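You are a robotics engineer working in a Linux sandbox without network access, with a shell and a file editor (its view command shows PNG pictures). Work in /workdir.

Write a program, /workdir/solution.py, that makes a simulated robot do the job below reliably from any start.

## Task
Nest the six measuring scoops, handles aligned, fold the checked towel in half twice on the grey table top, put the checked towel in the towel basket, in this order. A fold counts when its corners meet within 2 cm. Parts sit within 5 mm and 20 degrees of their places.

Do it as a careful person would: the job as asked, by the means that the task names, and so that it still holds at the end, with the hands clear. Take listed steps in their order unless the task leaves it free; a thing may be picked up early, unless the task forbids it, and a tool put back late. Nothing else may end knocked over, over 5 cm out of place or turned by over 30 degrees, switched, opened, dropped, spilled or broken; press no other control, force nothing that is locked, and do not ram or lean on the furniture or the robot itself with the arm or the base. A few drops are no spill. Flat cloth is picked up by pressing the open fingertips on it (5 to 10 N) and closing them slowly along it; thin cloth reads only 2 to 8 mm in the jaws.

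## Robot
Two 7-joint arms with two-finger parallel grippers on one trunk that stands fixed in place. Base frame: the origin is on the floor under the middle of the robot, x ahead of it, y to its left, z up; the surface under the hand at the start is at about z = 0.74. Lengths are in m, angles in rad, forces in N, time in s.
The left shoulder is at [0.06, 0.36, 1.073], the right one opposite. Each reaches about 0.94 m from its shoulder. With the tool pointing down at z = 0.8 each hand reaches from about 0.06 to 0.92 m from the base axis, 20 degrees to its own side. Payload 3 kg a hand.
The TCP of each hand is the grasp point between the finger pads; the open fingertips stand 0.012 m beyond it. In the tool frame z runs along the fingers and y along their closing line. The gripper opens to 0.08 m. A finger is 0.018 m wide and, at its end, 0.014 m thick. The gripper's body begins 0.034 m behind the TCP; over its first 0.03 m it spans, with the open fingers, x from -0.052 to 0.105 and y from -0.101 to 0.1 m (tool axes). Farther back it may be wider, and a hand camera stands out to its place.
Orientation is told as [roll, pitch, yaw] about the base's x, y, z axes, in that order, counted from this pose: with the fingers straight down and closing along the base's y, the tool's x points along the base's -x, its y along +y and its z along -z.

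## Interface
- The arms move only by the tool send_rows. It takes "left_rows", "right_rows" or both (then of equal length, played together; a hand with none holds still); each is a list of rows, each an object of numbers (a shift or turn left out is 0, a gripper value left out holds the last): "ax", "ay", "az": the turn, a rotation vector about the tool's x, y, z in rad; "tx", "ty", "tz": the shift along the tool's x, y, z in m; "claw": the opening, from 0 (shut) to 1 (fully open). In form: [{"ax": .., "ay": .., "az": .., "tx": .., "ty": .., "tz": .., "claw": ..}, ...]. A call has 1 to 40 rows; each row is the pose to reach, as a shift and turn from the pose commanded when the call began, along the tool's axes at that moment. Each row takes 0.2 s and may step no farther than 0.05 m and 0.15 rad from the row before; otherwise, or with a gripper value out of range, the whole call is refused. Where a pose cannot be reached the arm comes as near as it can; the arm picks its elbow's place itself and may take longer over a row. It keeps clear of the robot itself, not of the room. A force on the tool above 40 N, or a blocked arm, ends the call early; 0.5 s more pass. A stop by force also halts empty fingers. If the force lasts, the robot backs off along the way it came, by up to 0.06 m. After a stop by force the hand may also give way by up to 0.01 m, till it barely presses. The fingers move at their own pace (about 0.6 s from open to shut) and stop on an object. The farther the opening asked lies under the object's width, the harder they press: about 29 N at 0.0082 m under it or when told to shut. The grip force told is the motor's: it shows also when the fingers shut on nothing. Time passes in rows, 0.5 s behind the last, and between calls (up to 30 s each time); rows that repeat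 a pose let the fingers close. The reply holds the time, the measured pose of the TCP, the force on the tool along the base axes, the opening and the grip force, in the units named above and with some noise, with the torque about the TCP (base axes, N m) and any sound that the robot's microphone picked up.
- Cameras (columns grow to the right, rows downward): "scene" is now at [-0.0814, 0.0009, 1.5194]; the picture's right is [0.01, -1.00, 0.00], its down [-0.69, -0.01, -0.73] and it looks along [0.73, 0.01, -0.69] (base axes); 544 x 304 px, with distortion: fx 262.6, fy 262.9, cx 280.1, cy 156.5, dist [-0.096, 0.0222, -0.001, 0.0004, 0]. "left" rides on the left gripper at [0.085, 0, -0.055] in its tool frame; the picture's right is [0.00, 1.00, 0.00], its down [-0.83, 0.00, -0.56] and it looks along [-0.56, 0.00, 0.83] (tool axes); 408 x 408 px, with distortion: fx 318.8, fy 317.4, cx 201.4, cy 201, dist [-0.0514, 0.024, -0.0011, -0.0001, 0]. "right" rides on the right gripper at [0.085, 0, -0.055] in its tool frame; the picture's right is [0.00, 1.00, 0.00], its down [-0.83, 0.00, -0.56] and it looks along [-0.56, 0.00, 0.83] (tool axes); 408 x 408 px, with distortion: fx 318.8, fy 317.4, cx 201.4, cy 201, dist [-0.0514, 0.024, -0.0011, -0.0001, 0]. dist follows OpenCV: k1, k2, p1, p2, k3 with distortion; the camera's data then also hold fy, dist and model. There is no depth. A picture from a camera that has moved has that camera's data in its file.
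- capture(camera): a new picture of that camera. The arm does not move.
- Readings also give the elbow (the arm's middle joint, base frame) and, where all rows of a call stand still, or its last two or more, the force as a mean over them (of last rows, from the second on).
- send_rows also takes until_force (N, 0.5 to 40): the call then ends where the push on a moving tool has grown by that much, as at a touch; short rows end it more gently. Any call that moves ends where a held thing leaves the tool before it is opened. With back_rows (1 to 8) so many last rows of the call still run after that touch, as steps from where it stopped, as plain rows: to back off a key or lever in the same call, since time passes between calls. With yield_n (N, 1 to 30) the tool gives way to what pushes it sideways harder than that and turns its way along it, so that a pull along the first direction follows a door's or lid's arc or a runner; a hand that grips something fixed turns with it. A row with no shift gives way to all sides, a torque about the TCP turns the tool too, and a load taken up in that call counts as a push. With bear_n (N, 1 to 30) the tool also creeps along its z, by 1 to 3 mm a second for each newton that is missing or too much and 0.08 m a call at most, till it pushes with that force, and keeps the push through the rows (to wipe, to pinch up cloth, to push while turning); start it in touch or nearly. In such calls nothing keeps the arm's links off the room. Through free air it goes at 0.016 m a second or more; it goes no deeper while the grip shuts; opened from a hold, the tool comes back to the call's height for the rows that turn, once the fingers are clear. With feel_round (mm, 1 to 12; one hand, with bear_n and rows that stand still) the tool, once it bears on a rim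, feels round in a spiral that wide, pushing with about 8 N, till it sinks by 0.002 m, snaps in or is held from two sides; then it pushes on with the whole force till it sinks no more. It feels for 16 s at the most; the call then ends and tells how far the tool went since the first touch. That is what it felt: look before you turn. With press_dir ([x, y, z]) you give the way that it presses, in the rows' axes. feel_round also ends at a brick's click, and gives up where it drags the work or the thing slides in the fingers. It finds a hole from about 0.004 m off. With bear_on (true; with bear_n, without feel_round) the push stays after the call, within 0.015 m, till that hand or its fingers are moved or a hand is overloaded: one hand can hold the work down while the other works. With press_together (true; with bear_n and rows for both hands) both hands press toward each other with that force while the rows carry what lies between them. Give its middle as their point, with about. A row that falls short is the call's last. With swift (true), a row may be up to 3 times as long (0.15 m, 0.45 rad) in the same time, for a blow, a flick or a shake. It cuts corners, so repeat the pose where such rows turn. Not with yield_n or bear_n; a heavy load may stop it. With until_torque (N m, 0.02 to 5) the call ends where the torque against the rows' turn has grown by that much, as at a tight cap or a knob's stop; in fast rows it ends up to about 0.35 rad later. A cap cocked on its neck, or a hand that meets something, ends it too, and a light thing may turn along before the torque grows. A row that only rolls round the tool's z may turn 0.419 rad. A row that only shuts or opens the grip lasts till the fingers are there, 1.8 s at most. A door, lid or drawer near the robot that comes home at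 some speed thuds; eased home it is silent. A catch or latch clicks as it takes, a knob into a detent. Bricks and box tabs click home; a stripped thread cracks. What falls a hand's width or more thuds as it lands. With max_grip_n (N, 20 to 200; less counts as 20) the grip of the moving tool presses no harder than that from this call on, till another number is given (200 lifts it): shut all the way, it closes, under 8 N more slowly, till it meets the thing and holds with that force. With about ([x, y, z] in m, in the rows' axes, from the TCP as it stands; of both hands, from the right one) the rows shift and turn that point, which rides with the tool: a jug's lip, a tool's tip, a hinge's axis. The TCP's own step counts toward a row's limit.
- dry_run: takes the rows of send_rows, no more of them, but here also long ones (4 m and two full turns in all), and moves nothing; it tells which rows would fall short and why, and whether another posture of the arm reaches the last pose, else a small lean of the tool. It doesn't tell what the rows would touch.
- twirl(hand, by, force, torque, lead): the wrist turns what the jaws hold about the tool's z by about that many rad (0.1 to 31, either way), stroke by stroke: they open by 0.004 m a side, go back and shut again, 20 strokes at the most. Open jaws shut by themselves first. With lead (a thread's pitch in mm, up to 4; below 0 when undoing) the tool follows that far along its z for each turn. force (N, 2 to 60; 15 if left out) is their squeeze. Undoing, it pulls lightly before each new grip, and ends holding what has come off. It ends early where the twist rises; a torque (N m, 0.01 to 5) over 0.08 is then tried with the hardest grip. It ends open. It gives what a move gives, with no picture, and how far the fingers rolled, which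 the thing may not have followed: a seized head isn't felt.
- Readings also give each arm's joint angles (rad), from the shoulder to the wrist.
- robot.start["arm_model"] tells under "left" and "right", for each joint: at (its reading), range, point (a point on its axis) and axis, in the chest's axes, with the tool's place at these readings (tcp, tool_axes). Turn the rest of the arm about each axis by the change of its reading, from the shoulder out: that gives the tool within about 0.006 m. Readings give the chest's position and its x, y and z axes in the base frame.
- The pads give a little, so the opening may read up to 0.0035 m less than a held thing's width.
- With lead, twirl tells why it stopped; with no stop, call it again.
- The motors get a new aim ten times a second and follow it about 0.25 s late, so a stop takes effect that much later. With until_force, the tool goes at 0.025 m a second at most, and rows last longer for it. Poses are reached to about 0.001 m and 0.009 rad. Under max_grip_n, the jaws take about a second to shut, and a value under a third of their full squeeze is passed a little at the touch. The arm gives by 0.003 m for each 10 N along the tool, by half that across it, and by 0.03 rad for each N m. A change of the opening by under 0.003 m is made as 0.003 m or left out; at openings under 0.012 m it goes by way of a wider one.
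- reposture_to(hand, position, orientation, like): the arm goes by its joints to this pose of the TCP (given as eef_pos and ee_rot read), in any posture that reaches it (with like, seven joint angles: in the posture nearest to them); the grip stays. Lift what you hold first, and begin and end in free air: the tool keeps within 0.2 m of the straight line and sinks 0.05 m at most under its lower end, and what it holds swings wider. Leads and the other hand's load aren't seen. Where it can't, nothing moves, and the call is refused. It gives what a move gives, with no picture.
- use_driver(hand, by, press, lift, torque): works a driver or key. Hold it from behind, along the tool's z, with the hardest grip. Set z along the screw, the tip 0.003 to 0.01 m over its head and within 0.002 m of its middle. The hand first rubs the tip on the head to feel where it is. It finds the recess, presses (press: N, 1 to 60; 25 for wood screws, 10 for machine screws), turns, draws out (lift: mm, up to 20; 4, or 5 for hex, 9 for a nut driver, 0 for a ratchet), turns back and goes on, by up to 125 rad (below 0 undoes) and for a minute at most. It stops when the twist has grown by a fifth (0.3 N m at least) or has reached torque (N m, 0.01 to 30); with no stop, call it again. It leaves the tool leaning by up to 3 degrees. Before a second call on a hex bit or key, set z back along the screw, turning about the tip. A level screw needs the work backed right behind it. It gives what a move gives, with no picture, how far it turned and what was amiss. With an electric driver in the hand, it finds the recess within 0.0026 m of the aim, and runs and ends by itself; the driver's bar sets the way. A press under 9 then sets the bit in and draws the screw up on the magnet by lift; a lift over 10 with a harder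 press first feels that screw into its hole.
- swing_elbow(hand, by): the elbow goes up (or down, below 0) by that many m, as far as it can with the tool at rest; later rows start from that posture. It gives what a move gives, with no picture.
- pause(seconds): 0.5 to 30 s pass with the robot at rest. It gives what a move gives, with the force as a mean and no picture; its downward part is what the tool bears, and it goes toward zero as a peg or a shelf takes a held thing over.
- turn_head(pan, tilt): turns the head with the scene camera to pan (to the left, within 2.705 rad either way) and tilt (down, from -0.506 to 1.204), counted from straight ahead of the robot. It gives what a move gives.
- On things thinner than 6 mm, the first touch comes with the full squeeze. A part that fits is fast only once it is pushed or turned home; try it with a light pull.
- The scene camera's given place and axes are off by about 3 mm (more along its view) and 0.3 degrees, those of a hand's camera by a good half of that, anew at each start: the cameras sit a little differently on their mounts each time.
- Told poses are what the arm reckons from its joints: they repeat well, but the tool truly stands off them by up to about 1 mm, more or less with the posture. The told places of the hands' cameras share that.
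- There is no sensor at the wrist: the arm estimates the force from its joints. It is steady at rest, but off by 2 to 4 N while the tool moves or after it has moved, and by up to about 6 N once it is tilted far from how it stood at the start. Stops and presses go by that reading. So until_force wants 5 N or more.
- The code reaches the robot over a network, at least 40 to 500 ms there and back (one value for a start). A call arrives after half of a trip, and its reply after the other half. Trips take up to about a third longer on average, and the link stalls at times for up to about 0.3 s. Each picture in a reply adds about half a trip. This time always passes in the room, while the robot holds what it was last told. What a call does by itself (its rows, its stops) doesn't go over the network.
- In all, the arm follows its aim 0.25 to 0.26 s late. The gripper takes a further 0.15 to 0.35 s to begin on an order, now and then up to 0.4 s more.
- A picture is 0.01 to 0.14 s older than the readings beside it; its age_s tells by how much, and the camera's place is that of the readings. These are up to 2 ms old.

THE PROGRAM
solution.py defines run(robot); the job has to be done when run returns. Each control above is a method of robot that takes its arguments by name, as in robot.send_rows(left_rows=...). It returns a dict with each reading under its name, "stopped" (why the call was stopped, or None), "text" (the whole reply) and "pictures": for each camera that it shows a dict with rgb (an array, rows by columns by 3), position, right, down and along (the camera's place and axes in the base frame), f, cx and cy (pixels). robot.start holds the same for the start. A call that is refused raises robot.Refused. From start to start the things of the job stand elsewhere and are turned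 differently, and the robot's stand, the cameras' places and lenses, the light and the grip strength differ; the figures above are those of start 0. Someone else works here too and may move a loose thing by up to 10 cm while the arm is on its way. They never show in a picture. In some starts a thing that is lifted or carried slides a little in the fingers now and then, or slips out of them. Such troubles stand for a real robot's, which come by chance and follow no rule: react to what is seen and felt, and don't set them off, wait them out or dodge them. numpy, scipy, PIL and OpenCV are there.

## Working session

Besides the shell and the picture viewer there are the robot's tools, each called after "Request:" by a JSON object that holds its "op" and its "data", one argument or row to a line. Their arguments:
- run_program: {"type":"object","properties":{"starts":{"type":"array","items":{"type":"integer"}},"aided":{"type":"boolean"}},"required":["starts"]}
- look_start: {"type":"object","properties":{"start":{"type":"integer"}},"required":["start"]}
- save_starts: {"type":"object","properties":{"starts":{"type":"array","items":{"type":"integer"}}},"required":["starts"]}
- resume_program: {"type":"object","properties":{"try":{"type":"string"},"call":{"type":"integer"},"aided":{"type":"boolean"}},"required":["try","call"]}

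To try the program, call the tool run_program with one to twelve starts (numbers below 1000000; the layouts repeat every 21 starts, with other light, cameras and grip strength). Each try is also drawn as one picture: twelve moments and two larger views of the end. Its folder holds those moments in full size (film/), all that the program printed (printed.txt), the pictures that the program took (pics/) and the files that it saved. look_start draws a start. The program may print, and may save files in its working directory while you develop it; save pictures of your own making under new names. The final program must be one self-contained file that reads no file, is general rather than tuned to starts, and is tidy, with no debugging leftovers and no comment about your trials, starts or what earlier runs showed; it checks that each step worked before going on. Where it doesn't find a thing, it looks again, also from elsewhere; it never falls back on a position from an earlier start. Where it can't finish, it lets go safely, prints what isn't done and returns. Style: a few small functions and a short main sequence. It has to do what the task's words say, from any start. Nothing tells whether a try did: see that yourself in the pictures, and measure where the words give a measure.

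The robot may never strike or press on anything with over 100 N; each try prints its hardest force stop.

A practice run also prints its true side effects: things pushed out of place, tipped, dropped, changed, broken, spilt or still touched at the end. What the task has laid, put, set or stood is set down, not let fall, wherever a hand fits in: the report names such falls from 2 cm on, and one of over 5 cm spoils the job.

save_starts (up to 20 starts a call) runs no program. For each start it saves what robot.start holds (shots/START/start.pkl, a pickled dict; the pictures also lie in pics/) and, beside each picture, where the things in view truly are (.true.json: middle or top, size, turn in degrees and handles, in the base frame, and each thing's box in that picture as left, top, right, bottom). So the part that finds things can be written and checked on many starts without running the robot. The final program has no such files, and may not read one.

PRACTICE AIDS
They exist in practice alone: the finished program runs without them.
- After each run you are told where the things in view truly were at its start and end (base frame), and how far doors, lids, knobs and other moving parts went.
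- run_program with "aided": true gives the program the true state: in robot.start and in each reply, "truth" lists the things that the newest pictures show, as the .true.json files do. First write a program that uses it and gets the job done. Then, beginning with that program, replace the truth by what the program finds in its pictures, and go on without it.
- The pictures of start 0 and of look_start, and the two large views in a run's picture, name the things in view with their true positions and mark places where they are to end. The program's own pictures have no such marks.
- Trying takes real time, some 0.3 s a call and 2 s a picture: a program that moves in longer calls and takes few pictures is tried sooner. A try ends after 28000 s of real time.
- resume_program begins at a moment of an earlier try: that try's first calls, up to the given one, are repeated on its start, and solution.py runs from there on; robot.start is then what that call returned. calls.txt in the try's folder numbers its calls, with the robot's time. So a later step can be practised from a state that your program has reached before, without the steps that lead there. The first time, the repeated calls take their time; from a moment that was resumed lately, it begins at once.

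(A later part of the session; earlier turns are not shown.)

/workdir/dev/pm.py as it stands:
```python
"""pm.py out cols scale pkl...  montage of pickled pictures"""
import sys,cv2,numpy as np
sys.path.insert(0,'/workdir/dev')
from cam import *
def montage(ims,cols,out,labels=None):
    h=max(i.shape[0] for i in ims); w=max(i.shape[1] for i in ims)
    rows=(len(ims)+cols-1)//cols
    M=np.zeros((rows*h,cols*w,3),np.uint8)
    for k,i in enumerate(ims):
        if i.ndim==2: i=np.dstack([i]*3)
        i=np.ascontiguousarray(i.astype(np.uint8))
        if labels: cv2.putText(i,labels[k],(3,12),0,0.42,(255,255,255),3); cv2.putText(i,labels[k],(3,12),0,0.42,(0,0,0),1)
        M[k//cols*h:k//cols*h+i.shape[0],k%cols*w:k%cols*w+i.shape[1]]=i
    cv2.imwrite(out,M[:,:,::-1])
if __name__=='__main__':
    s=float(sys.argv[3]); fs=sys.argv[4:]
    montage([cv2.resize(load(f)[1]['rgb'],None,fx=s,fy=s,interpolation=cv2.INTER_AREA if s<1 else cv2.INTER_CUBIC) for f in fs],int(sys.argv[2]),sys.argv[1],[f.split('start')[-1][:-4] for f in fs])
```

Request:
{"op": "run_program", "data": {
  "starts": [56,57,58,59,60,61,62,63,64,65,66,67],
  "aided": true
}}

```text
start 56: the program ran to its end; ended at 143 s after 87 calls; force stops 0; side effects: none; picture: runs/031_start56/film.png
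truly, at the start (base frame, m): orange measuring scoop middle [0.735, 0.281, 0.769], turned 90.0 degrees; yellow measuring scoop middle [0.835, 0.276, 0.769], turned 90.0 degrees; purple measuring scoop middle [0.785, 0.358, 0.769], turned -90.0 degrees; red measuring scoop middle [0.677, 0.362, 0.769], turned -90.0 degrees; blue measuring scoop middle [0.589, 0.373, 0.768], turned -90.0 degrees; checked towel middle [0.716, -0.063, 0.741], its own corners [[0.54, 0.145, 0.741], [0.57, -0.277, 0.741], [0.886, -0.265, 0.741], [0.856, 0.157, 0.742]], 100% lying open; grey table top top [0.78, -0.06, 0.74], turned -90.0 degrees; towel basket top [0.723, -0.44, 0.744], turned -90.0 degrees; door lever middle [0.389, 0.622, 1.021], turned to -0.0 degrees (shut 0.0, open 40.0); teal measuring scoop middle [0.625, 0.285, 0.769], turned 90.0 degrees; draining tray middle [0.723, 0.315, 0.747], turned -90.0 degrees
truly, at the end (base frame, m): orange measuring scoop middle [0.625, 0.285, 0.773], turned 90.0 degrees; yellow measuring scoop middle [0.624, 0.284, 0.777], turned 92.0 degrees; purple measuring scoop middle [0.627, 0.287, 0.781], turned 90.0 degrees; red measuring scoop middle [0.631, 0.287, 0.784], turned 85.0 degrees; blue measuring scoop middle [0.626, 0.288, 0.788], turned 92.0 degrees; checked towel middle [0.716, -0.063, 0.741], its own corners [[0.54, 0.145, 0.741], [0.57, -0.277, 0.741], [0.886, -0.265, 0.741], [0.856, 0.157, 0.742]], 100% lying open; grey table top top [0.78, -0.06, 0.74], turned -90.0 degrees; teal measuring scoop middle [0.625, 0.281, 0.769], turned 90.0 degrees; draining tray middle [0.723, 0.315, 0.747], turned -90.0 degrees
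truly, parts that move: door lever turns from 0 (shut) to 40 (open) degrees: -0 at the start, -0 to -0 on the way, -0 at the end

start 57: the program ran to its end; ended at 154 s after 99 calls; force stops 0; side effects: none; picture: runs/031_start57/film.png
truly, at the start (base frame, m): orange measuring scoop middle [0.735, 0.281, 0.769], turned 90.0 degrees; yellow measuring scoop middle [0.835, 0.276, 0.769], turned 90.0 degrees; purple measuring scoop middle [0.785, 0.358, 0.769], turned -90.0 degrees; red measuring scoop middle [0.677, 0.362, 0.769], turned -90.0 degrees; blue measuring scoop middle [0.589, 0.373, 0.768], turned -90.0 degrees; checked towel middle [0.733, -0.043, 0.741], its own corners [[0.551, 0.16, 0.741], [0.592, -0.261, 0.741], [0.908, -0.241, 0.741], [0.867, 0.181, 0.742]], 100% lying open; grey table top top [0.78, -0.06, 0.74], turned -90.0 degrees; towel basket top [0.723, -0.44, 0.744], turned -90.0 degrees; door lever middle [0.389, 0.622, 1.021], turned to -0.0 degrees (shut 0.0, open 40.0); teal measuring scoop middle [0.625, 0.285, 0.769], turned 90.0 degrees; draining tray middle [0.723, 0.315, 0.747], turned -90.0 degrees; towel basket middle [0.723, -0.44, 0.76], turned -90.0 degrees
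truly, at the end (base frame, m): orange measuring scoop middle [0.626, 0.284, 0.773], turned 89.0 degrees; yellow measuring scoop middle [0.629, 0.286, 0.777], turned 89.0 degrees; purple measuring scoop middle [0.627, 0.287, 0.781], turned 91.0 degrees; red measuring scoop middle [0.627, 0.286, 0.784], turned 91.0 degrees; blue measuring scoop middle [0.628, 0.289, 0.788], turned 89.0 degrees; checked towel middle [0.733, -0.043, 0.741], its own corners [[0.551, 0.16, 0.741], [0.592, -0.261, 0.741], [0.908, -0.241, 0.741], [0.867, 0.181, 0.742]], 100% lying open; grey table top top [0.78, -0.06, 0.74], turned -90.0 degrees; teal measuring scoop middle [0.625, 0.28, 0.769], turned 90.0 degrees; draining tray middle [0.723, 0.315, 0.747], turned -90.0 degrees; towel basket middle [0.723, -0.44, 0.76], turned -90.0 degrees
truly, parts that move: door lever turns from 0 (shut) to 40 (open) degrees: -0 at the start, -0 to -0 on the way, -0 at the end
Trying to nest the orange scoop: the fingers met something.

start 58: the program ran to its end; ended at 148 s after 87 calls; force stops 0; side effects: none; picture: runs/031_start58/film.png
truly, at the start (base frame, m): orange measuring scoop middle [0.735, 0.281, 0.769], turned 90.0 degrees; yellow measuring scoop middle [0.835, 0.276, 0.769], turned 90.0 degrees; purple measuring scoop middle [0.785, 0.358, 0.769], turned -90.0 degrees; red measuring scoop middle [0.677, 0.362, 0.769], turned -90.0 degrees; blue measuring scoop middle [0.589, 0.373, 0.768], turned -90.0 degrees; checked towel middle [0.732, -0.063, 0.741], its own corners [[0.587, 0.168, 0.741], [0.557, -0.254, 0.741], [0.871, -0.287, 0.741], [0.902, 0.135, 0.742]], 100% lying open; grey table top top [0.78, -0.06, 0.74], turned -90.0 degrees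; towel basket top [0.723, -0.44, 0.744], turned -90.0 degrees; teal measuring scoop middle [0.625, 0.285, 0.769], turned 90.0 degrees; door lever middle [0.389, 0.622, 1.021], turned to -0.0 degrees (shut 0.0, open 40.0); draining tray middle [0.723, 0.315, 0.747], turned -90.0 degrees
truly, at the end (base frame, m): orange measuring scoop middle [0.624, 0.284, 0.773], turned 93.0 degrees; yellow measuring scoop middle [0.623, 0.283, 0.777], turned 93.0 degrees; purple measuring scoop middle [0.621, 0.286, 0.781], turned 93.0 degrees; red measuring scoop middle [0.623, 0.286, 0.784], turned 91.0 degrees; blue measuring scoop middle [0.624, 0.287, 0.788], turned 91.0 degrees; checked towel middle [0.732, -0.063, 0.741], its own corners [[0.587, 0.168, 0.741], [0.557, -0.254, 0.741], [0.871, -0.287, 0.741], [0.902, 0.135, 0.742]], 100% lying open; grey table top top [0.78, -0.06, 0.74], turned -90.0 degrees; towel basket top [0.723, -0.44, 0.744], turned -90.0 degrees; teal measuring scoop middle [0.625, 0.28, 0.769], turned 90.0 degrees; draining tray middle [0.723, 0.315, 0.747], turned -90.0 degrees
truly, parts that move: door lever turns from 0 (shut) to 40 (open) degrees: -0 at the start, -0 to -0 on the way, -0 at the end

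start 59: the program ran to its end; ended at 166 s after 89 calls; force stops 0; side effects: none; picture: runs/031_start59/film.png
truly, at the start (base frame, m): orange measuring scoop middle [0.735, 0.381, 0.769], turned 90.0 degrees; yellow measuring scoop middle [0.835, 0.377, 0.769], turned 90.0 degrees; purple measuring scoop middle [0.785, 0.458, 0.769], turned -90.0 degrees; red measuring scoop middle [0.677, 0.462, 0.769], turned -90.0 degrees; blue measuring scoop middle [0.589, 0.473, 0.768], turned -90.0 degrees; checked towel middle [0.774, 0.058, 0.741], its own corners [[0.601, 0.269, 0.741], [0.624, -0.153, 0.741], [0.94, -0.147, 0.741], [0.917, 0.276, 0.742]], 100% lying open; grey table top top [0.78, 0.04, 0.74], turned -90.0 degrees; towel basket top [0.723, -0.34, 0.744], turned -90.0 degrees; teal measuring scoop middle [0.625, 0.386, 0.769], turned 90.0 degrees; draining tray middle [0.723, 0.415, 0.747], turned -90.0 degrees; door lever middle [0.389, 0.722, 1.021], turned to -0.0 degrees (shut 0.0, open 40.0)
truly, at the end (base frame, m): orange measuring scoop middle [0.624, 0.384, 0.773], turned 88.0 degrees; yellow measuring scoop middle [0.625, 0.386, 0.777], turned 87.0 degrees; purple measuring scoop middle [0.625, 0.389, 0.781], turned 91.0 degrees; red measuring scoop middle [0.624, 0.391, 0.784], turned 91.0 degrees; blue measuring scoop middle [0.624, 0.393, 0.788], turned 91.0 degrees; checked towel middle [0.774, 0.058, 0.741], its own corners [[0.601, 0.269, 0.741], [0.624, -0.153, 0.741], [0.94, -0.147, 0.741], [0.917, 0.276, 0.742]], 100% lying open; grey table top top [0.78, 0.04, 0.74], turned -90.0 degrees; teal measuring scoop middle [0.625, 0.385, 0.769], turned 90.0 degrees; draining tray middle [0.723, 0.415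, 0.747], turned -90.0 degrees
truly, parts that move: door lever turns from 0 (shut) to 40 (open) degrees: -0 at the start, -0 to -0 on the way, -0 at the end

start 60: the program ran to its end; ended at 158 s after 87 calls; force stops 0; side effects: none; picture: runs/031_start60/film.png
truly, at the start (base frame, m): orange measuring scoop middle [0.735, 0.281, 0.769], turned 90.0 degrees; yellow measuring scoop middle [0.835, 0.276, 0.769], turned 90.0 degrees; purple measuring scoop middle [0.785, 0.358, 0.769], turned -90.0 degrees; red measuring scoop middle [0.677, 0.362, 0.769], turned -90.0 degrees; blue measuring scoop middle [0.589, 0.373, 0.768], turned -90.0 degrees; checked towel middle [0.707, -0.066, 0.741], its own corners [[0.516, 0.128, 0.741], [0.577, -0.291, 0.741], [0.891, -0.255, 0.741], [0.83, 0.164, 0.742]], 100% lying open; grey table top top [0.78, -0.06, 0.74], turned -90.0 degrees; towel basket top [0.723, -0.44, 0.744], turned -90.0 degrees; teal measuring scoop middle [0.625, 0.285, 0.769], turned 90.0 degrees; door lever middle [0.389, 0.622, 1.021], turned to -0.0 degrees (shut 0.0, open 40.0); draining tray middle [0.723, 0.315, 0.747], turned -90.0 degrees
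truly, at the end (base frame, m): orange measuring scoop middle [0.624, 0.286, 0.773], turned 92.0 degrees; yellow measuring scoop middle [0.625, 0.288, 0.777], turned 88.0 degrees; purple measuring scoop middle [0.625, 0.292, 0.781], turned 91.0 degrees; red measuring scoop middle [0.625, 0.292, 0.784], turned 92.0 degrees; blue measuring scoop middle [0.626, 0.294, 0.788], turned 92.0 degrees; checked towel middle [0.707, -0.066, 0.741], its own corners [[0.516, 0.128, 0.741], [0.577, -0.291, 0.741], [0.891, -0.255, 0.741], [0.83, 0.164, 0.742]], 100% lying open; grey table top top [0.78, -0.06, 0.74], turned -90.0 degrees; teal measuring scoop middle [0.625, 0.285, 0.769], turned 90.0 degrees; draining tray middle [0.723, 0.315, 0.747], turned -90.0 degrees
truly, parts that move: door lever turns from 0 (shut) to 40 (open) degrees: -0 at the start, -0 to -0 on the way, -0 at the end

start 61: the program ran to its end; ended at 147 s after 99 calls; force stops 0; side effects: none; picture: runs/031_start61/film.png
truly, at the start (base frame, m): orange measuring scoop middle [0.735, 0.281, 0.769], turned 90.0 degrees; yellow measuring scoop middle [0.835, 0.277, 0.769], turned 90.0 degrees; purple measuring scoop middle [0.785, 0.358, 0.769], turned -90.0 degrees; red measuring scoop middle [0.677, 0.362, 0.769], turned -90.0 degrees; blue measuring scoop middle [0.589, 0.373, 0.768], turned -90.0 degrees; checked towel middle [0.765, -0.077, 0.741], its own corners [[0.599, 0.139, 0.741], [0.609, -0.284, 0.741], [0.925, -0.286, 0.741], [0.915, 0.137, 0.742]], 100% lying open; grey table top top [0.78, -0.06, 0.74], turned -90.0 degrees; towel basket top [0.723, -0.44, 0.744], turned -90.0 degrees; teal measuring scoop middle [0.625, 0.286, 0.769], turned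 90.0 degrees; draining tray middle [0.723, 0.315, 0.747], turned -90.0 degrees; door lever middle [0.389, 0.622, 1.021], turned to -0.0 degrees (shut 0.0, open 40.0); towel basket middle [0.723, -0.44, 0.76], turned -90.0 degrees
truly, at the end (base frame, m): orange measuring scoop middle [0.625, 0.284, 0.773], turned 90.0 degrees; yellow measuring scoop middle [0.625, 0.289, 0.777], turned 90.0 degrees; purple measuring scoop middle [0.627, 0.289, 0.781], turned 89.0 degrees; red measuring scoop middle [0.625, 0.29, 0.784], turned 90.0 degrees; blue measuring scoop middle [0.624, 0.294, 0.788], turned 90.0 degrees; checked towel middle [0.765, -0.077, 0.741], its own corners [[0.599, 0.139, 0.741], [0.609, -0.284, 0.741], [0.925, -0.286, 0.741], [0.915, 0.137, 0.742]], 100% lying open; grey table top top [0.78, -0.06, 0.74], turned -90.0 degrees; teal measuring scoop middle [0.625, 0.285, 0.769], turned 90.0 degrees; draining tray middle [0.723, 0.315, 0.747], turned -90.0 degrees; towel basket middle [0.723, -0.44, 0.76], turned -90.0 degrees
truly, parts that move: door lever turns from 0 (shut) to 40 (open) degrees: -0 at the start, -0 to -0 on the way, -0 at the end

start 62: the program ran to its end; ended at 336 s after 203 calls; force stops 4, the hardest at 40 N; side effects: none; picture: runs/031_start62/film.png
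truly, at the start (base frame, m): orange measuring scoop middle [0.735, 0.381, 0.769], turned 90.0 degrees; yellow measuring scoop middle [0.835, 0.376, 0.769], turned 90.0 degrees; purple measuring scoop middle [0.785, 0.458, 0.769], turned -90.0 degrees; red measuring scoop middle [0.677, 0.462, 0.769], turned -90.0 degrees; blue measuring scoop middle [0.589, 0.473, 0.768], turned -90.0 degrees; checked towel middle [0.748, 0.018, 0.741], its own corners [[0.574, 0.228, 0.741], [0.599, -0.195, 0.741], [0.916, -0.186, 0.741], [0.89, 0.237, 0.742]], 100% lying open; grey table top top [0.781, 0.04, 0.74], turned -90.0 degrees; towel basket top [0.723, -0.34, 0.744], turned -90.0 degrees; teal measuring scoop middle [0.625, 0.385, 0.769], turned 90.0 degrees; draining tray middle [0.723, 0.415, 0.747], turned -90.0 degrees; door lever middle [0.389, 0.722, 1.021], turned to -0.0 degrees (shut 0.0, open 40.0); towel basket middle [0.723, -0.34, 0.76], turned -90.0 degrees
truly, at the end (base frame, m): orange measuring scoop middle [0.612, 0.389, 0.773], turned 105.0 degrees; yellow measuring scoop middle [0.615, 0.39, 0.777], turned 100.0 degrees; purple measuring scoop middle [0.614, 0.391, 0.781], turned 98.0 degrees; red measuring scoop middle [0.616, 0.391, 0.785], turned 90.0 degrees; blue measuring scoop middle [0.527, 0.108, 0.727], turned -136.0 degrees; checked towel middle [0.748, 0.018, 0.741], its own corners [[0.574, 0.228, 0.741], [0.599, -0.195, 0.741], [0.916, -0.186, 0.741], [0.89, 0.237, 0.742]], 100% lying open; grey table top top [0.781, 0.04, 0.74], turned -90.0 degrees; teal measuring scoop middle [0.61, 0.387, 0.769], turned 107.0 degrees; draining tray middle [0.723, 0.415, 0.747], turned -90.0 degrees; towel basket middle [0.723, -0.34, 0.76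], turned -90.0 degrees
truly, parts that move: door lever turns from 0 (shut) to 40 (open) degrees: -0 at the start, -0 to -0 on the way, -0 at the end
Trying to nest the purple scoop: stopped in row 4 (right hand): the force on the tool passed its limit at 40 N (the readings are from after the stop) (hand on the other arm); the commanded pose is now the measured one.
Trying to nest the red scoop: it has slipped.
Trying to nest the red scoop: it does not go in.
Trying to nest the blue scoop: stopped in row 10 (right hand): the force on the tool passed its limit at 40 N (the readings are from after the stop) (hand on the other arm); the commanded pose is now the measured one.
Trying to nest the blue scoop: the fingers met something.
Trying to nest the blue scoop: stopped in row 4 (left hand): the force on the tool passed its limit at 40 N (the readings are from after the stop) (hand on the other arm); the commanded pose is now the measured one.
Trying to nest the blue scoop: stopped in row 4 (right hand): the force on the tool passed its limit at 40 N (the readings are from after the stop) (hand on the other arm); the commanded pose is now the measured one.
not done could not nest the blue scoop

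start 63: the program ran to its end; ended at 143 s after 87 calls; force stops 0; side effects: none; picture: runs/031_start63/film.png
truly, at the start (base frame, m): orange measuring scoop middle [0.735, 0.281, 0.769], turned 90.0 degrees; yellow measuring scoop middle [0.835, 0.276, 0.769], turned 90.0 degrees; purple measuring scoop middle [0.785, 0.358, 0.769], turned -90.0 degrees; red measuring scoop middle [0.677, 0.362, 0.769], turned -90.0 degrees; blue measuring scoop middle [0.589, 0.373, 0.768], turned -90.0 degrees; checked towel middle [0.725, -0.074, 0.741], its own corners [[0.55, 0.135, 0.741], [0.577, -0.287, 0.741], [0.893, -0.277, 0.741], [0.866, 0.145, 0.742]], 100% lying open; grey table top top [0.78, -0.06, 0.74], turned -90.0 degrees; towel basket top [0.723, -0.44, 0.744], turned -90.0 degrees; door lever middle [0.389, 0.622, 1.021], turned to -0.0 degrees (shut 0.0, open 40.0); teal measuring scoop middle [0.625, 0.285, 0.769], turned 90.0 degrees; towel basket middle [0.723, -0.44, 0.76], turned -90.0 degrees; draining tray middle [0.723, 0.315, 0.747], turned -90.0 degrees
truly, at the end (base frame, m): orange measuring scoop middle [0.626, 0.278, 0.773], turned 91.0 degrees; yellow measuring scoop middle [0.624, 0.281, 0.777], turned 93.0 degrees; purple measuring scoop middle [0.625, 0.285, 0.781], turned 92.0 degrees; red measuring scoop middle [0.625, 0.288, 0.784], turned 91.0 degrees; blue measuring scoop middle [0.624, 0.288, 0.788], turned 91.0 degrees; checked towel middle [0.725, -0.074, 0.741], its own corners [[0.55, 0.135, 0.741], [0.577, -0.287, 0.741], [0.893, -0.277, 0.741], [0.866, 0.145, 0.742]], 100% lying open; grey table top top [0.78, -0.06, 0.74], turned -90.0 degrees; teal measuring scoop middle [0.625, 0.28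, 0.769], turned 90.0 degrees; draining tray middle [0.723, 0.315, 0.747], turned -90.0 degrees; towel basket middle [0.723, -0.44, 0.76], turned -90.0 degrees
truly, parts that move: door lever turns from 0 (shut) to 40 (open) degrees: -0 at the start, -0 to -0 on the way, -0 at the end

start 64: the program ran to its end; ended at 231 s after 127 calls; force stops 0; side effects: none; picture: runs/031_start64/film.png
truly, at the start (base frame, m): orange measuring scoop middle [0.735, 0.231, 0.769], turned 90.0 degrees; yellow measuring scoop middle [0.835, 0.226, 0.769], turned 90.0 degrees; purple measuring scoop middle [0.785, 0.308, 0.769], turned -90.0 degrees; red measuring scoop middle [0.677, 0.312, 0.769], turned -90.0 degrees; blue measuring scoop middle [0.589, 0.323, 0.768], turned -90.0 degrees; checked towel middle [0.723, -0.104, 0.741], its own corners [[0.556, 0.112, 0.741], [0.567, -0.311, 0.741], [0.883, -0.314, 0.741], [0.872, 0.11, 0.742]], 100% lying open; grey table top top [0.78, -0.11, 0.74], turned -90.0 degrees; towel basket top [0.723, -0.49, 0.744], turned -90.0 degrees; door lever middle [0.389, 0.572, 1.021], turned to -0.0 degrees (shut 0.0, open 40.0); teal measuring scoop middle [0.625, 0.235, 0.769], turned 90.0 degrees; towel basket middle [0.723, -0.49, 0.76], turned -90.0 degrees; draining tray middle [0.723, 0.265, 0.747], turned -90.0 degrees; door middle [0.1, 0.572, 0.999], turned to 0.0 degrees (shut 0.0, open 100.0)
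truly, at the end (base frame, m): orange measuring scoop middle [0.605, 0.234, 0.773], turned 109.0 degrees; yellow measuring scoop middle [0.607, 0.237, 0.777], turned 108.0 degrees; purple measuring scoop middle [0.605, 0.239, 0.781], turned 109.0 degrees; red measuring scoop middle [0.648, 0.303, 0.769], turned -125.0 degrees; blue measuring scoop middle [0.542, 0.335, 0.762], turned 90.0 degrees; checked towel middle [0.723, -0.104, 0.741], its own corners [[0.556, 0.112, 0.741], [0.567, -0.311, 0.741], [0.883, -0.314, 0.741], [0.872, 0.11, 0.742]], 100% lying open; grey table top top [0.78, -0.11, 0.74], turned -90.0 degrees; teal measuring scoop middle [0.601, 0.229, 0.769], turned 119.0 degrees; draining tray middle [0.723, 0.265, 0.747], turned -90.0 degrees; towel basket middle [0.723, -0.49, 0.76], turned -90.0 degrees
truly, parts that move: door lever turns from 0 (shut) to 40 (open) degrees: -0 at the start, -0 to -0 on the way, -0 at the end; door turns from 0 (shut) to 100 (open) degrees: 0 at the start, 0 to 0 on the way, 0 at the end
Trying to nest the red scoop: it has slipped.
Trying to nest the red scoop: it has slipped.
Trying to nest the red scoop: it does not go in.
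Trying to nest the red scoop: it does not go in.
not done could not nest the red scoop

start 65: the program ran to its end; ended at 102 s after 73 calls; force stops 0; side effects: none; picture: runs/031_start65/film.png
truly, at the start (base frame, m): orange measuring scoop middle [0.735, 0.231, 0.769], turned 90.0 degrees; yellow measuring scoop middle [0.835, 0.226, 0.769], turned 90.0 degrees; purple measuring scoop middle [0.785, 0.308, 0.769], turned -90.0 degrees; red measuring scoop middle [0.677, 0.312, 0.769], turned -90.0 degrees; blue measuring scoop middle [0.589, 0.323, 0.768], turned -90.0 degrees; checked towel middle [0.782, -0.121, 0.741], its own corners [[0.616, 0.095, 0.741], [0.626, -0.328, 0.741], [0.942, -0.331, 0.741], [0.932, 0.092, 0.742]], 100% lying open; grey table top top [0.78, -0.11, 0.74], turned -90.0 degrees; towel basket top [0.723, -0.49, 0.744], turned -90.0 degrees; door lever middle [0.389, 0.572, 1.021], turned to -0.0 degrees (shut 0.0, open 40.0); teal measuring scoop middle [0.625, 0.235, 0.769], turned 90.0 degrees; draining tray middle [0.723, 0.265, 0.747], turned -90.0 degrees; towel basket middle [0.723, -0.49, 0.76], turned -90.0 degrees
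truly, at the end (base frame, m): orange measuring scoop middle [0.627, 0.236, 0.773], turned 85.0 degrees; yellow measuring scoop middle [0.625, 0.239, 0.777], turned 91.0 degrees; purple measuring scoop middle [0.784, 0.308, 0.769], turned -89.0 degrees; red measuring scoop middle [0.677, 0.312, 0.769], turned -90.0 degrees; blue measuring scoop middle [0.589, 0.323, 0.768], turned -90.0 degrees; checked towel middle [0.782, -0.121, 0.741], its own corners [[0.616, 0.095, 0.741], [0.626, -0.328, 0.741], [0.942, -0.331, 0.741], [0.932, 0.092, 0.742]], 100% lying open; grey table top top [0.78, -0.11, 0.74], turned -90.0 degrees; teal measuring scoop middle [0.625, 0.235, 0.769], turned 90.0 degrees; draining tray middle [0.723, 0.265, 0.747], turned -90.0 degrees; towel basket middle [0.723, -0.49, 0.76], turned -90.0 degrees
truly, parts that move: door lever turns from 0 (shut) to 40 (open) degrees: -0 at the start, -0 to -0 on the way, -0 at the end
Trying to nest the purple scoop: the teal scoop is nowhere to be seen upright.
not done the teal scoop is nowhere to be seen upright

start 66: the program ran to its end; ended at 137 s after 93 calls; force stops 0; side effects: none; picture: runs/031_start66/film.png
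truly, at the start (base frame, m): orange measuring scoop middle [0.735, 0.281, 0.769], turned 90.0 degrees; yellow measuring scoop middle [0.835, 0.276, 0.769], turned 90.0 degrees; purple measuring scoop middle [0.785, 0.358, 0.769], turned -90.0 degrees; red measuring scoop middle [0.677, 0.362, 0.769], turned -90.0 degrees; blue measuring scoop middle [0.589, 0.373, 0.768], turned -90.0 degrees; checked towel middle [0.726, -0.04, 0.741], its own corners [[0.548, 0.167, 0.741], [0.581, -0.255, 0.741], [0.897, -0.241, 0.741], [0.864, 0.181, 0.742]], 100% lying open; grey table top top [0.78, -0.06, 0.74], turned -90.0 degrees; towel basket top [0.723, -0.44, 0.744], turned -90.0 degrees; door lever middle [0.389, 0.622, 1.021], turned to -0.0 degrees (shut 0.0, open 40.0); teal measuring scoop middle [0.625, 0.285, 0.769], turned 90.0 degrees; draining tray middle [0.723, 0.315, 0.747], turned -90.0 degrees; towel basket middle [0.723, -0.44, 0.76], turned -90.0 degrees
truly, at the end (base frame, m): orange measuring scoop middle [0.624, 0.286, 0.773], turned 92.0 degrees; yellow measuring scoop middle [0.625, 0.288, 0.777], turned 93.0 degrees; purple measuring scoop middle [0.625, 0.291, 0.781], turned 91.0 degrees; red measuring scoop middle [0.623, 0.292, 0.784], turned 89.0 degrees; blue measuring scoop middle [0.615, 0.294, 0.788], turned 104.0 degrees; checked towel middle [0.726, -0.04, 0.741], its own corners [[0.548, 0.167, 0.741], [0.581, -0.255, 0.741], [0.897, -0.241, 0.741], [0.864, 0.181, 0.742]], 100% lying open; grey table top top [0.78, -0.06, 0.74], turned -90.0 degrees; towel basket top [0.723, -0.44, 0.744], turned -90.0 degrees; teal measuring scoop middle [0.625, 0.285, 0.769], turned 90.0 degrees; draining tray middle [0.723, 0.315, 0.747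], turned -90.0 degrees; towel basket middle [0.723, -0.44, 0.76], turned -90.0 degrees
truly, parts that move: door lever turns from 0 (shut) to 40 (open) degrees: -0 at the start, -0 to -0 on the way, -0 at the end

start 67: the program ran to its end; ended at 167 s after 105 calls; force stops 0; side effects: none; picture: runs/031_start67/film.png
truly, at the start (base frame, m): orange measuring scoop middle [0.735, 0.231, 0.769], turned 90.0 degrees; yellow measuring scoop middle [0.835, 0.227, 0.769], turned 90.0 degrees; purple measuring scoop middle [0.785, 0.308, 0.769], turned -90.0 degrees; red measuring scoop middle [0.677, 0.312, 0.769], turned -90.0 degrees; blue measuring scoop middle [0.589, 0.323, 0.768], turned -90.0 degrees; checked towel middle [0.704, -0.132, 0.741], its own corners [[0.529, 0.077, 0.741], [0.556, -0.345, 0.741], [0.872, -0.335, 0.741], [0.845, 0.088, 0.742]], 100% lying open; grey table top top [0.78, -0.11, 0.74], turned -90.0 degrees; towel basket top [0.723, -0.49, 0.744], turned -90.0 degrees; teal measuring scoop middle [0.625, 0.236, 0.769], turned 90.0 degrees; door lever middle [0.389, 0.572, 1.021], turned to -0.0 degrees (shut 0.0, open 40.0); draining tray middle [0.723, 0.265, 0.747], turned -90.0 degrees; towel basket middle [0.723, -0.49, 0.76], turned -90.0 degrees
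truly, at the end (base frame, m): orange measuring scoop middle [0.625, 0.231, 0.773], turned 89.0 degrees; yellow measuring scoop middle [0.627, 0.232, 0.777], turned 90.0 degrees; purple measuring scoop middle [0.628, 0.235, 0.781], turned 93.0 degrees; red measuring scoop middle [0.627, 0.238, 0.784], turned 93.0 degrees; blue measuring scoop middle [0.626, 0.237, 0.788], turned 91.0 degrees; checked towel middle [0.704, -0.132, 0.741], its own corners [[0.529, 0.077, 0.741], [0.556, -0.345, 0.741], [0.872, -0.335, 0.741], [0.845, 0.088, 0.742]], 100% lying open; grey table top top [0.78, -0.11, 0.74], turned -90.0 degrees; teal measuring scoop middle [0.625, 0.23, 0.769], turned 90.0 degrees; draining tray middle [0.723, 0.265, 0.747], turned -90.0 degrees; towel basket middle [0.723, -0.49, 0.76], turned -90.0 degrees
truly, parts that move: door lever turns from 0 (shut) to 40 (open) degrees: -0 at the start, -0 to -0 on the way, -0 at the end
Trying to nest the purple scoop: it does not go in.
```

```bash
cd /workdir && for s in 56 57 58 59 60 61 63 66 67; do echo $s $(grep NESTED runs/031_start$s/log.txt | tail -1); done; for s in 62 64 65; do echo == $s; cut -c1-170 runs/031_start$s/log.txt | awk '!/fit/ || $2!=p {print} {p=$2}' | head -60; done
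```

```text
56 NESTED True 5 [(0, 2, 4, 0), (0, 0, 8, 2), (2, 1, 11, 0), (4, 0, 15, -5), (2, 0, 19, 2)]
57 NESTED True 5 [(1, 3, 4, -1), (4, 3, 8, -1), (2, 3, 11, 1), (2, 0, 15, 1), (2, 2, 19, -1)]
58 NESTED True 5 [(0, 3, 4, 3), (-1, 0, 8, 3), (-3, 2, 11, 3), (-2, 0, 15, 1), (0, 0, 19, 1)]
59 NESTED True 5 [(-2, -2, 4, -2), (-1, -2, 8, -3), (0, 0, 11, 1), (-1, 0, 15, 1), (0, 1, 19, 1)]
60 NESTED True 5 [(0, 0, 4, 2), (-1, 0, 8, -2), (0, 3, 11, 1), (1, 1, 15, 2), (2, 2, 19, 2)]
61 NESTED True 5 [(0, -3, 4, 0), (0, 1, 8, 0), (2, 0, 11, -1), (0, -1, 15, 0), (-1, 2, 19, 0)]
63 NESTED True 5 [(1, -3, 4, 1), (0, -2, 8, 3), (1, 1, 11, 2), (0, 2, 15, 1), (0, 1, 19, 1)]
66 NESTED True 5 [(0, 0, 4, 2), (1, 0, 8, 3), (0, 2, 11, 1), (-2, 1, 15, -1), (-3, 2, 19, 14)]
67 NESTED True 5 [(0, 0, 4, -1), (2, -1, 8, 0), (4, 1, 11, 3), (3, 2, 15, 3), (2, 0, 19, 1)]
== 62
    fit 2 find_nest teal [110, 362, 52] 90 q0.81 err [-3, 0, -2] 0 tilt 0
    fit 3 add_scoop orange [219, 356, 53] 90 q0.79 err [-3, -1, -1] 0 tilt 0
    fit 4 insert teal [110, 363, 51] 89 q0.81 err [-2, 0, -3] -1 tilt 0
    fit 5 find_nest teal [109, 363, 52] 89 q0.64 err [-3, 0, -2] -1 tilt 0
  NESTED True 1 [(1, 0, 4, 2)]
    fit 6 add_scoop yellow [319, 351, 54] 90 q0.80 err [-4, 0, 0] 0 tilt 0
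    fit 7 insert teal [110, 363, 52] 89 q0.75 err [-3, 0, -2] -1 tilt 0
    fit 8 find_nest teal [109, 363, 52] 88 q0.57 err [-3, 0, -2] -2 tilt 0
  NESTED True 2 [(1, 0, 4, 2), (0, 1, 8, 2)]
    fit 9 add_scoop purple [274, 481, 52] -90 q0.79 err [1, -4, -1] -0 tilt 0
    fit 10 insert teal [112, 367, 51] 88 q0.36 err [0, 4, -3] -2 tilt 0
    fit 12 insert teal [110, 363, 49] 88 q0.40 err [-3, 0, -5] -2 tilt 0
  STOP 53 nest_scoops>add_scoop>insert>find_pile stopped in row 4 (right hand): the force on the tool passed its limit at 40 N (the reading
  NOTE 53 nest_scoops>add_scoop>insert>find_pile stopped in row 4 (right hand): the force on the tool passed its limit at 40 N (the readings are from after the stop) (han
PRINT Trying to nest the purple scoop: stopped in row 4 (right hand): the force on the tool passed its limit at 40 N (the readings are from after the stop) (hand on the o
    fit 15 find_nest teal [109, 362, 51] 87 q0.58 err [-3, 0, -3] -3 tilt 0
  NESTED False 3 [(1, 0, 4, 2), (0, 1, 8, 2), (161, 119, -1, -190)]
    fit 16 add_scoop purple [274, 478, 52] -101 q0.80 err [1, -4, -1] -1 tilt 0
    fit 17 insert teal [110, 365, 52] 87 q0.56 err [-3, 3, -2] -3 tilt 0
    fit 18 find_nest teal [112, 366, 51] 93 q0.52 err [0, 3, -3] 3 tilt 0
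  NESTED True 3 [(1, 0, 4, 2), (-1, 0, 8, 2), (-3, 0, 11, 1)]
    fit 19 add_scoop red [165, 486, 54] -90 q0.78 err [1, -4, 1] -0 tilt 0
    fit 20 insert teal [113, 366, 53] 93 q0.46 err [0, 4, -1] 3 tilt 0
  STOP 89 nest_scoops>add_scoop>lower stopped in row 16 (left hand): the force on the tool changed by as much as was asked; the 
PRINT Trying to nest the red scoop: it has slipped.
    fit 21 find_nest teal [113, 359, 53] 94 q0.52 err [0, -3, -1] 4 tilt 0
  NESTED False 4 [(1, 0, 4, 2), (-1, 0, 8, 2), (-3, 0, 11, 1), (53, 125, -1, -191)]
    fit 22 add_scoop red [166, 483, 55] -101 q0.80 err [0, -5, 2] -0 tilt 0
    fit 23 insert teal [110, 362, 48] 94 q0.63 err [-3, -1, -6] 4 tilt 0
  STOP 105 nest_scoops>add_scoop>insert>lower stopped in row 5 (left hand): the force on the tool changed by as much as was asked; the c
PRINT Trying to nest the red scoop: it does not go in.
    fit 24 find_nest teal [112, 359, 51] 93 q0.53 err [0, -3, -3] 3 tilt 0
  NESTED False 4 [(1, 0, 4, 2), (-1, 0, 8, 2), (-3, 0, 11, 1), (53, 122, -1, -203)]
    fit 25 add_scoop red [164, 480, 55] -113 q0.80 err [-2, -5, 2] -0 tilt 0
    fit 26 insert teal [103, 366, 52] 96 q0.56 err [-1, 0, -2] -11 tilt 0
    fit 27 find_nest teal [103, 367, 51] 94 q0.40 err [-1, 2, -3] -13 tilt 0
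  NESTED True 4 [(2, 0, 4, -2), (3, -1, 8, -7), (1, -1, 11, -9), (-1, -3, 15, -17)]
    fit 28 add_scoop blue [77, 493, 55] -86 q0.51 err [0, -5, 2] 31 tilt 0
    fit 29 insert teal [103, 368, 55] 106 q0.38 err [-1, 3, 1] -1 tilt 0
    fit 31 insert teal [103, 370, 56] 107 q0.37 err [-1, 5, 2] -0 tilt 0
    fit 33 insert teal [100, 358, 39] 82 q0.35 err [-4, -7, -15] -25 tilt 0
  STOP 146 nest_scoops>add_scoop>insert>find_pile stopped in row 10 (right hand): the force on the tool passed its limit at 40 N (the readin
  NOTE 146 nest_scoops>add_scoop>insert>find_pile stopped in row 10 (right hand): the force on the tool passed its limit at 40 N (the readings are from after the stop) (h
  STOP 148 nest_scoops>add_scoop>lower stopped in row 17 (left hand): the force on the tool changed by as much as was asked; the 
PRINT Trying to nest the blue scoop: stopped in row 10 (right hand): the force on the tool passed its limit at 40 N (the readings are from after the stop) (hand on the ot
    fit 35 find_nest teal [102, 365, 51] 81 q0.55 err [-2, -1, -3] -26 tilt 0
  NESTED False 5 [(2, 0, 4, -2), (3, -1, 8, -7), (1, -1, 11, -9), (-1, -3, 15, -17), (-25, 129, -1, -221)]
    fit 36 add_scoop blue [79, 490, 53] -114 q0.75 err [0, -4, 0] 0 tilt 0
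  STOP 160 nest_scoops>add_scoop>lower stopped in row 5 (left hand): the force on the tool changed by as much as was asked; the c
PRINT Trying to nest the blue scoop: the fingers met something.
    fit 37 find_nest teal [104, 361, 52] 88 q0.52 err [0, -4, -2] -19 tilt 0
  NESTED False 5 [(2, 0, 4, -2), (3, -1, 8, -7), (1, -1, 11, -9), (-1, -3, 15, -17), (-27, 130, -1, -221)]
    fit 38 add_scoop blue [77, 492, 53] -114 q0.75 err [0, -4, 0] -0 tilt 0
    fit 39 insert teal [102, 366, 52] 86 q0.37 err [-2, 1, -2] -21 tilt 0
    fit 41 insert teal [101, 364, 48] -180 q0.12 err [-3, -1, -6] 73 tilt 0
    fit 43 insert teal [102, 365, 48] 102 q0.27 err [-2, -1, -6] -5 tilt 0
  STOP 185 nest_scoops>add_scoop>lower stopped in row 4 (left hand): the force on the tool passed its limit at 40 N (the readings
  NOTE 185 nest_scoops>add_scoop>lower stopped in row 4 (left hand): the force on the tool passed its limit at 40 N (the readings are from after the stop) (hand on the ot
  NOTE 186 nest_scoops>add_scoop heard: thud
PRINT Trying to nest the blue scoop: stopped in row 4 (left hand): the force on the tool passed its limit at 40 N (the readings are from after the stop) (hand on the othe
== 64
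    fit 2 find_nest teal [113, 213, 55] 90 q0.82 err [0, 0, 1] 0 tilt 0
    fit 3 add_scoop orange [222, 207, 56] 90 q0.79 err [0, 0, 2] 0 tilt 0
    fit 4 insert teal [113, 213, 55] 90 q0.83 err [0, 0, 1] 0 tilt 0
    fit 5 find_nest teal [112, 207, 55] 88 q0.66 err [0, 0, 1] -2 tilt 0
  NESTED True 1 [(0, 3, 4, 0)]
    fit 6 add_scoop yellow [321, 200, 57] 90 q0.82 err [-1, 0, 3] 0 tilt 0
    fit 7 insert teal [113, 208, 55] 88 q0.76 err [0, 1, 1] -2 tilt 0
    fit 8 find_nest teal [112, 208, 56] 87 q0.54 err [0, 0, 2] -3 tilt 0
  NESTED True 2 [(0, -1, 4, 0), (-1, 0, 8, 1)]
    fit 9 add_scoop purple [272, 331, 56] -90 q0.80 err [-1, -4, 3] -0 tilt 0
    fit 10 insert teal [112, 209, 58] 87 q0.58 err [-1, 1, 4] -3 tilt 0
    fit 11 find_nest teal [115, 207, 54] 86 q0.54 err [3, 0, 0] -4 tilt 0
  NESTED True 3 [(0, -1, 4, 0), (1, 2, 8, 1), (0, 3, 11, -2)]
    fit 12 add_scoop red [163, 336, 58] -90 q0.79 err [-1, -5, 5] -0 tilt 0
    fit 13 insert teal [115, 206, 55] 89 q0.49 err [3, -1, 1] -1 tilt 0
  STOP 64 nest_scoops>add_scoop>lower stopped in row 17 (left hand): the force on the tool changed by as much as was asked; the 
PRINT Trying to nest the red scoop: it has slipped.
    fit 14 find_nest teal [111, 205, 55] 88 q0.59 err [-1, -2, 1] -2 tilt 0
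  NESTED False 4 [(0, -1, 4, 0), (1, 2, 8, 1), (0, 3, 11, -2), (50, 130, -1, -190)]
    fit 15 add_scoop red [161, 332, 58] -100 q0.80 err [-2, -5, 5] -0 tilt 0
    fit 16 insert teal [112, 203, 50] 89 q0.56 err [1, -4, -4] -3 tilt 0
PRINT Trying to nest the red scoop: it has slipped.
    fit 17 find_nest teal [110, 206, 55] 88 q0.59 err [-1, -2, 1] -4 tilt 0
  NESTED False 4 [(1, 1, 4, 0), (3, 2, 8, 1), (0, 2, 11, -3), (48, 126, -1, -203)]
    fit 18 add_scoop red [158, 330, 58] -111 q0.81 err [-2, -4, 5] 0 tilt 0
    fit 19 insert teal [102, 208, 55] 92 q0.36 err [2, -1, 1] -27 tilt 0
    fit 21 insert teal [100, 208, 52] 118 q0.49 err [1, -2, -2] -1 tilt 0
  STOP 100 nest_scoops>add_scoop>insert>lower stopped in row 5 (left hand): the force on the tool changed by as much as was asked; the c
  STOP 102 nest_scoops>add_scoop>lower stopped in row 17 (left hand): the force on the tool changed by as much as was asked; the 
PRINT Trying to nest the red scoop: it does not go in.
    fit 22 find_nest teal [97, 207, 56] 119 q0.54 err [-2, -2, 2] 0 tilt 0
  NESTED False 4 [(1, 2, 4, -9), (4, 2, 8, -11), (4, 3, 11, -17), (58, 122, -1, -242)]
    fit 23 add_scoop red [156, 328, 57] -123 q0.78 err [-1, -3, 4] -0 tilt 0
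    fit 24 insert teal [101, 208, 54] 119 q0.47 err [2, -1, 0] -0 tilt 0
  STOP 118 nest_scoops>add_scoop>insert>lower stopped in row 5 (left hand): the force on the tool changed by as much as was asked; the c
  STOP 120 nest_scoops>add_scoop>lower stopped in row 16 (left hand): the force on the tool changed by as much as was asked; the 
PRINT Trying to nest the red scoop: it does not go in.
    fit 25 find_nest teal [98, 207, 55] 119 q0.55 err [-2, -2, 1] 0 tilt 0
  NESTED False 4 [(1, 2, 4, -10), (3, 3, 8, -11), (2, 4, 11, -10), (52, 117, -1, -244)]
PRINT not done could not nest the red scoop
== 65
    fit 2 find_nest teal [113, 212, 53] 90 q0.80 err [1, 0, -1] 0 tilt 0
    fit 3 add_scoop orange [222, 206, 54] 91 q0.78 err [0, -1, 0] 1 tilt 0
    fit 4 insert teal [113, 213, 52] 90 q0.81 err [1, 0, -2] -0 tilt 0
    fit 5 find_nest teal [113, 213, 53] 90 q0.51 err [1, 0, -1] 0 tilt 0
  NESTED True 1 [(0, 0, 4, -5)]
    fit 6 add_scoop yellow [322, 200, 54] 90 q0.81 err [-1, 0, 0] 0 tilt 0
    fit 7 insert teal [113, 213, 52] 82 q0.72 err [1, 0, -2] -8 tilt 0
    fit 8 find_nest teal [113, 213, 53] 83 q0.49 err [1, 0, -1] -7 tilt 0
  NESTED True 2 [(0, 0, 4, -5), (0, 1, 8, 1)]
    fit 9 add_scoop purple [271, 335, 53] -90 q0.79 err [-1, 0, 0] -0 tilt 0
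    fit 10 insert teal [112, 211, 54] 85 q0.43 err [-1, -1, 0] -5 tilt 0
    fit 14 insert teal [112, 212, 54] 85 q0.42 err [-1, -1, 0] -5 tilt 0
  STOP 56 nest_scoops>add_scoop>lower stopped in row 17 (left hand): the force on the tool changed by as much as was asked; the 
PRINT Trying to nest the purple scoop: the teal scoop is nowhere to be seen upright.
    fit 16 find_nest teal [113, 212, 53] 87 q0.44 err [0, 0, -1] -3 tilt 0
    fit 18 find_nest teal [291, 325, 22] -88 q0.28 err [178, 113, -32] -178 tilt 0
    fit 20 find_nest teal [113, 212, 53] 87 q0.41 err [0, 0, -1] -3 tilt 0
PRINT not done the teal scoop is nowhere to be seen upright
```

```bash
cd /workdir && R=runs/031_start64; S=runs/031_start65; python3 dev/pm.py /tmp/m.png 4 1 $R/v09* $R/v10* $R/v11* $R/v12* $R/v13* $R/v16* $R/v19* $R/v21* $S/v01* $S/v08* $S/v10* $S/v16*; grep -E "fit (10|13|16|19|21) " $R/log.txt;  grep -E "fit (10|14|16) " $S/log.txt
```

```text
    fit 10 insert teal [112, 209, 58] 87 q0.58 err [-1, 1, 4] -3 tilt 0
    fit 10 insert purple [113, 206, 125] 84 q0.58 err [2, -3, 0] -0 tilt 0
    fit 13 insert teal [115, 206, 55] 89 q0.49 err [3, -1, 1] -1 tilt 0
    fit 13 insert red [117, 206, 129] 88 q0.39 err [2, -1, 1] 8 tilt 0
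    fit 16 insert teal [112, 203, 50] 89 q0.56 err [1, -4, -4] -3 tilt 0
    fit 16 insert red [113, 205, 130] 90 q0.39 err [3, -1, 1] 11 tilt 1
    fit 19 insert teal [102, 208, 55] 92 q0.36 err [2, -1, 1] -27 tilt 0
    fit 21 insert teal [100, 208, 52] 118 q0.49 err [1, -2, -2] -1 tilt 0
    fit 21 insert red [101, 209, 130] 78 q0.59 err [3, 0, 2] -0 tilt 1
    fit 10 insert teal [112, 211, 54] 85 q0.43 err [-1, -1, 0] -5 tilt 0
    fit 14 insert teal [112, 212, 54] 85 q0.42 err [-1, -1, 0] -5 tilt 0
    fit 16 find_nest teal [113, 212, 53] 87 q0.44 err [0, 0, -1] -3 tilt 0
    fit 16 find_nest teal [113, 212, 53] 87 q0.44 err [0, 0, -1] -3 tilt 0
```

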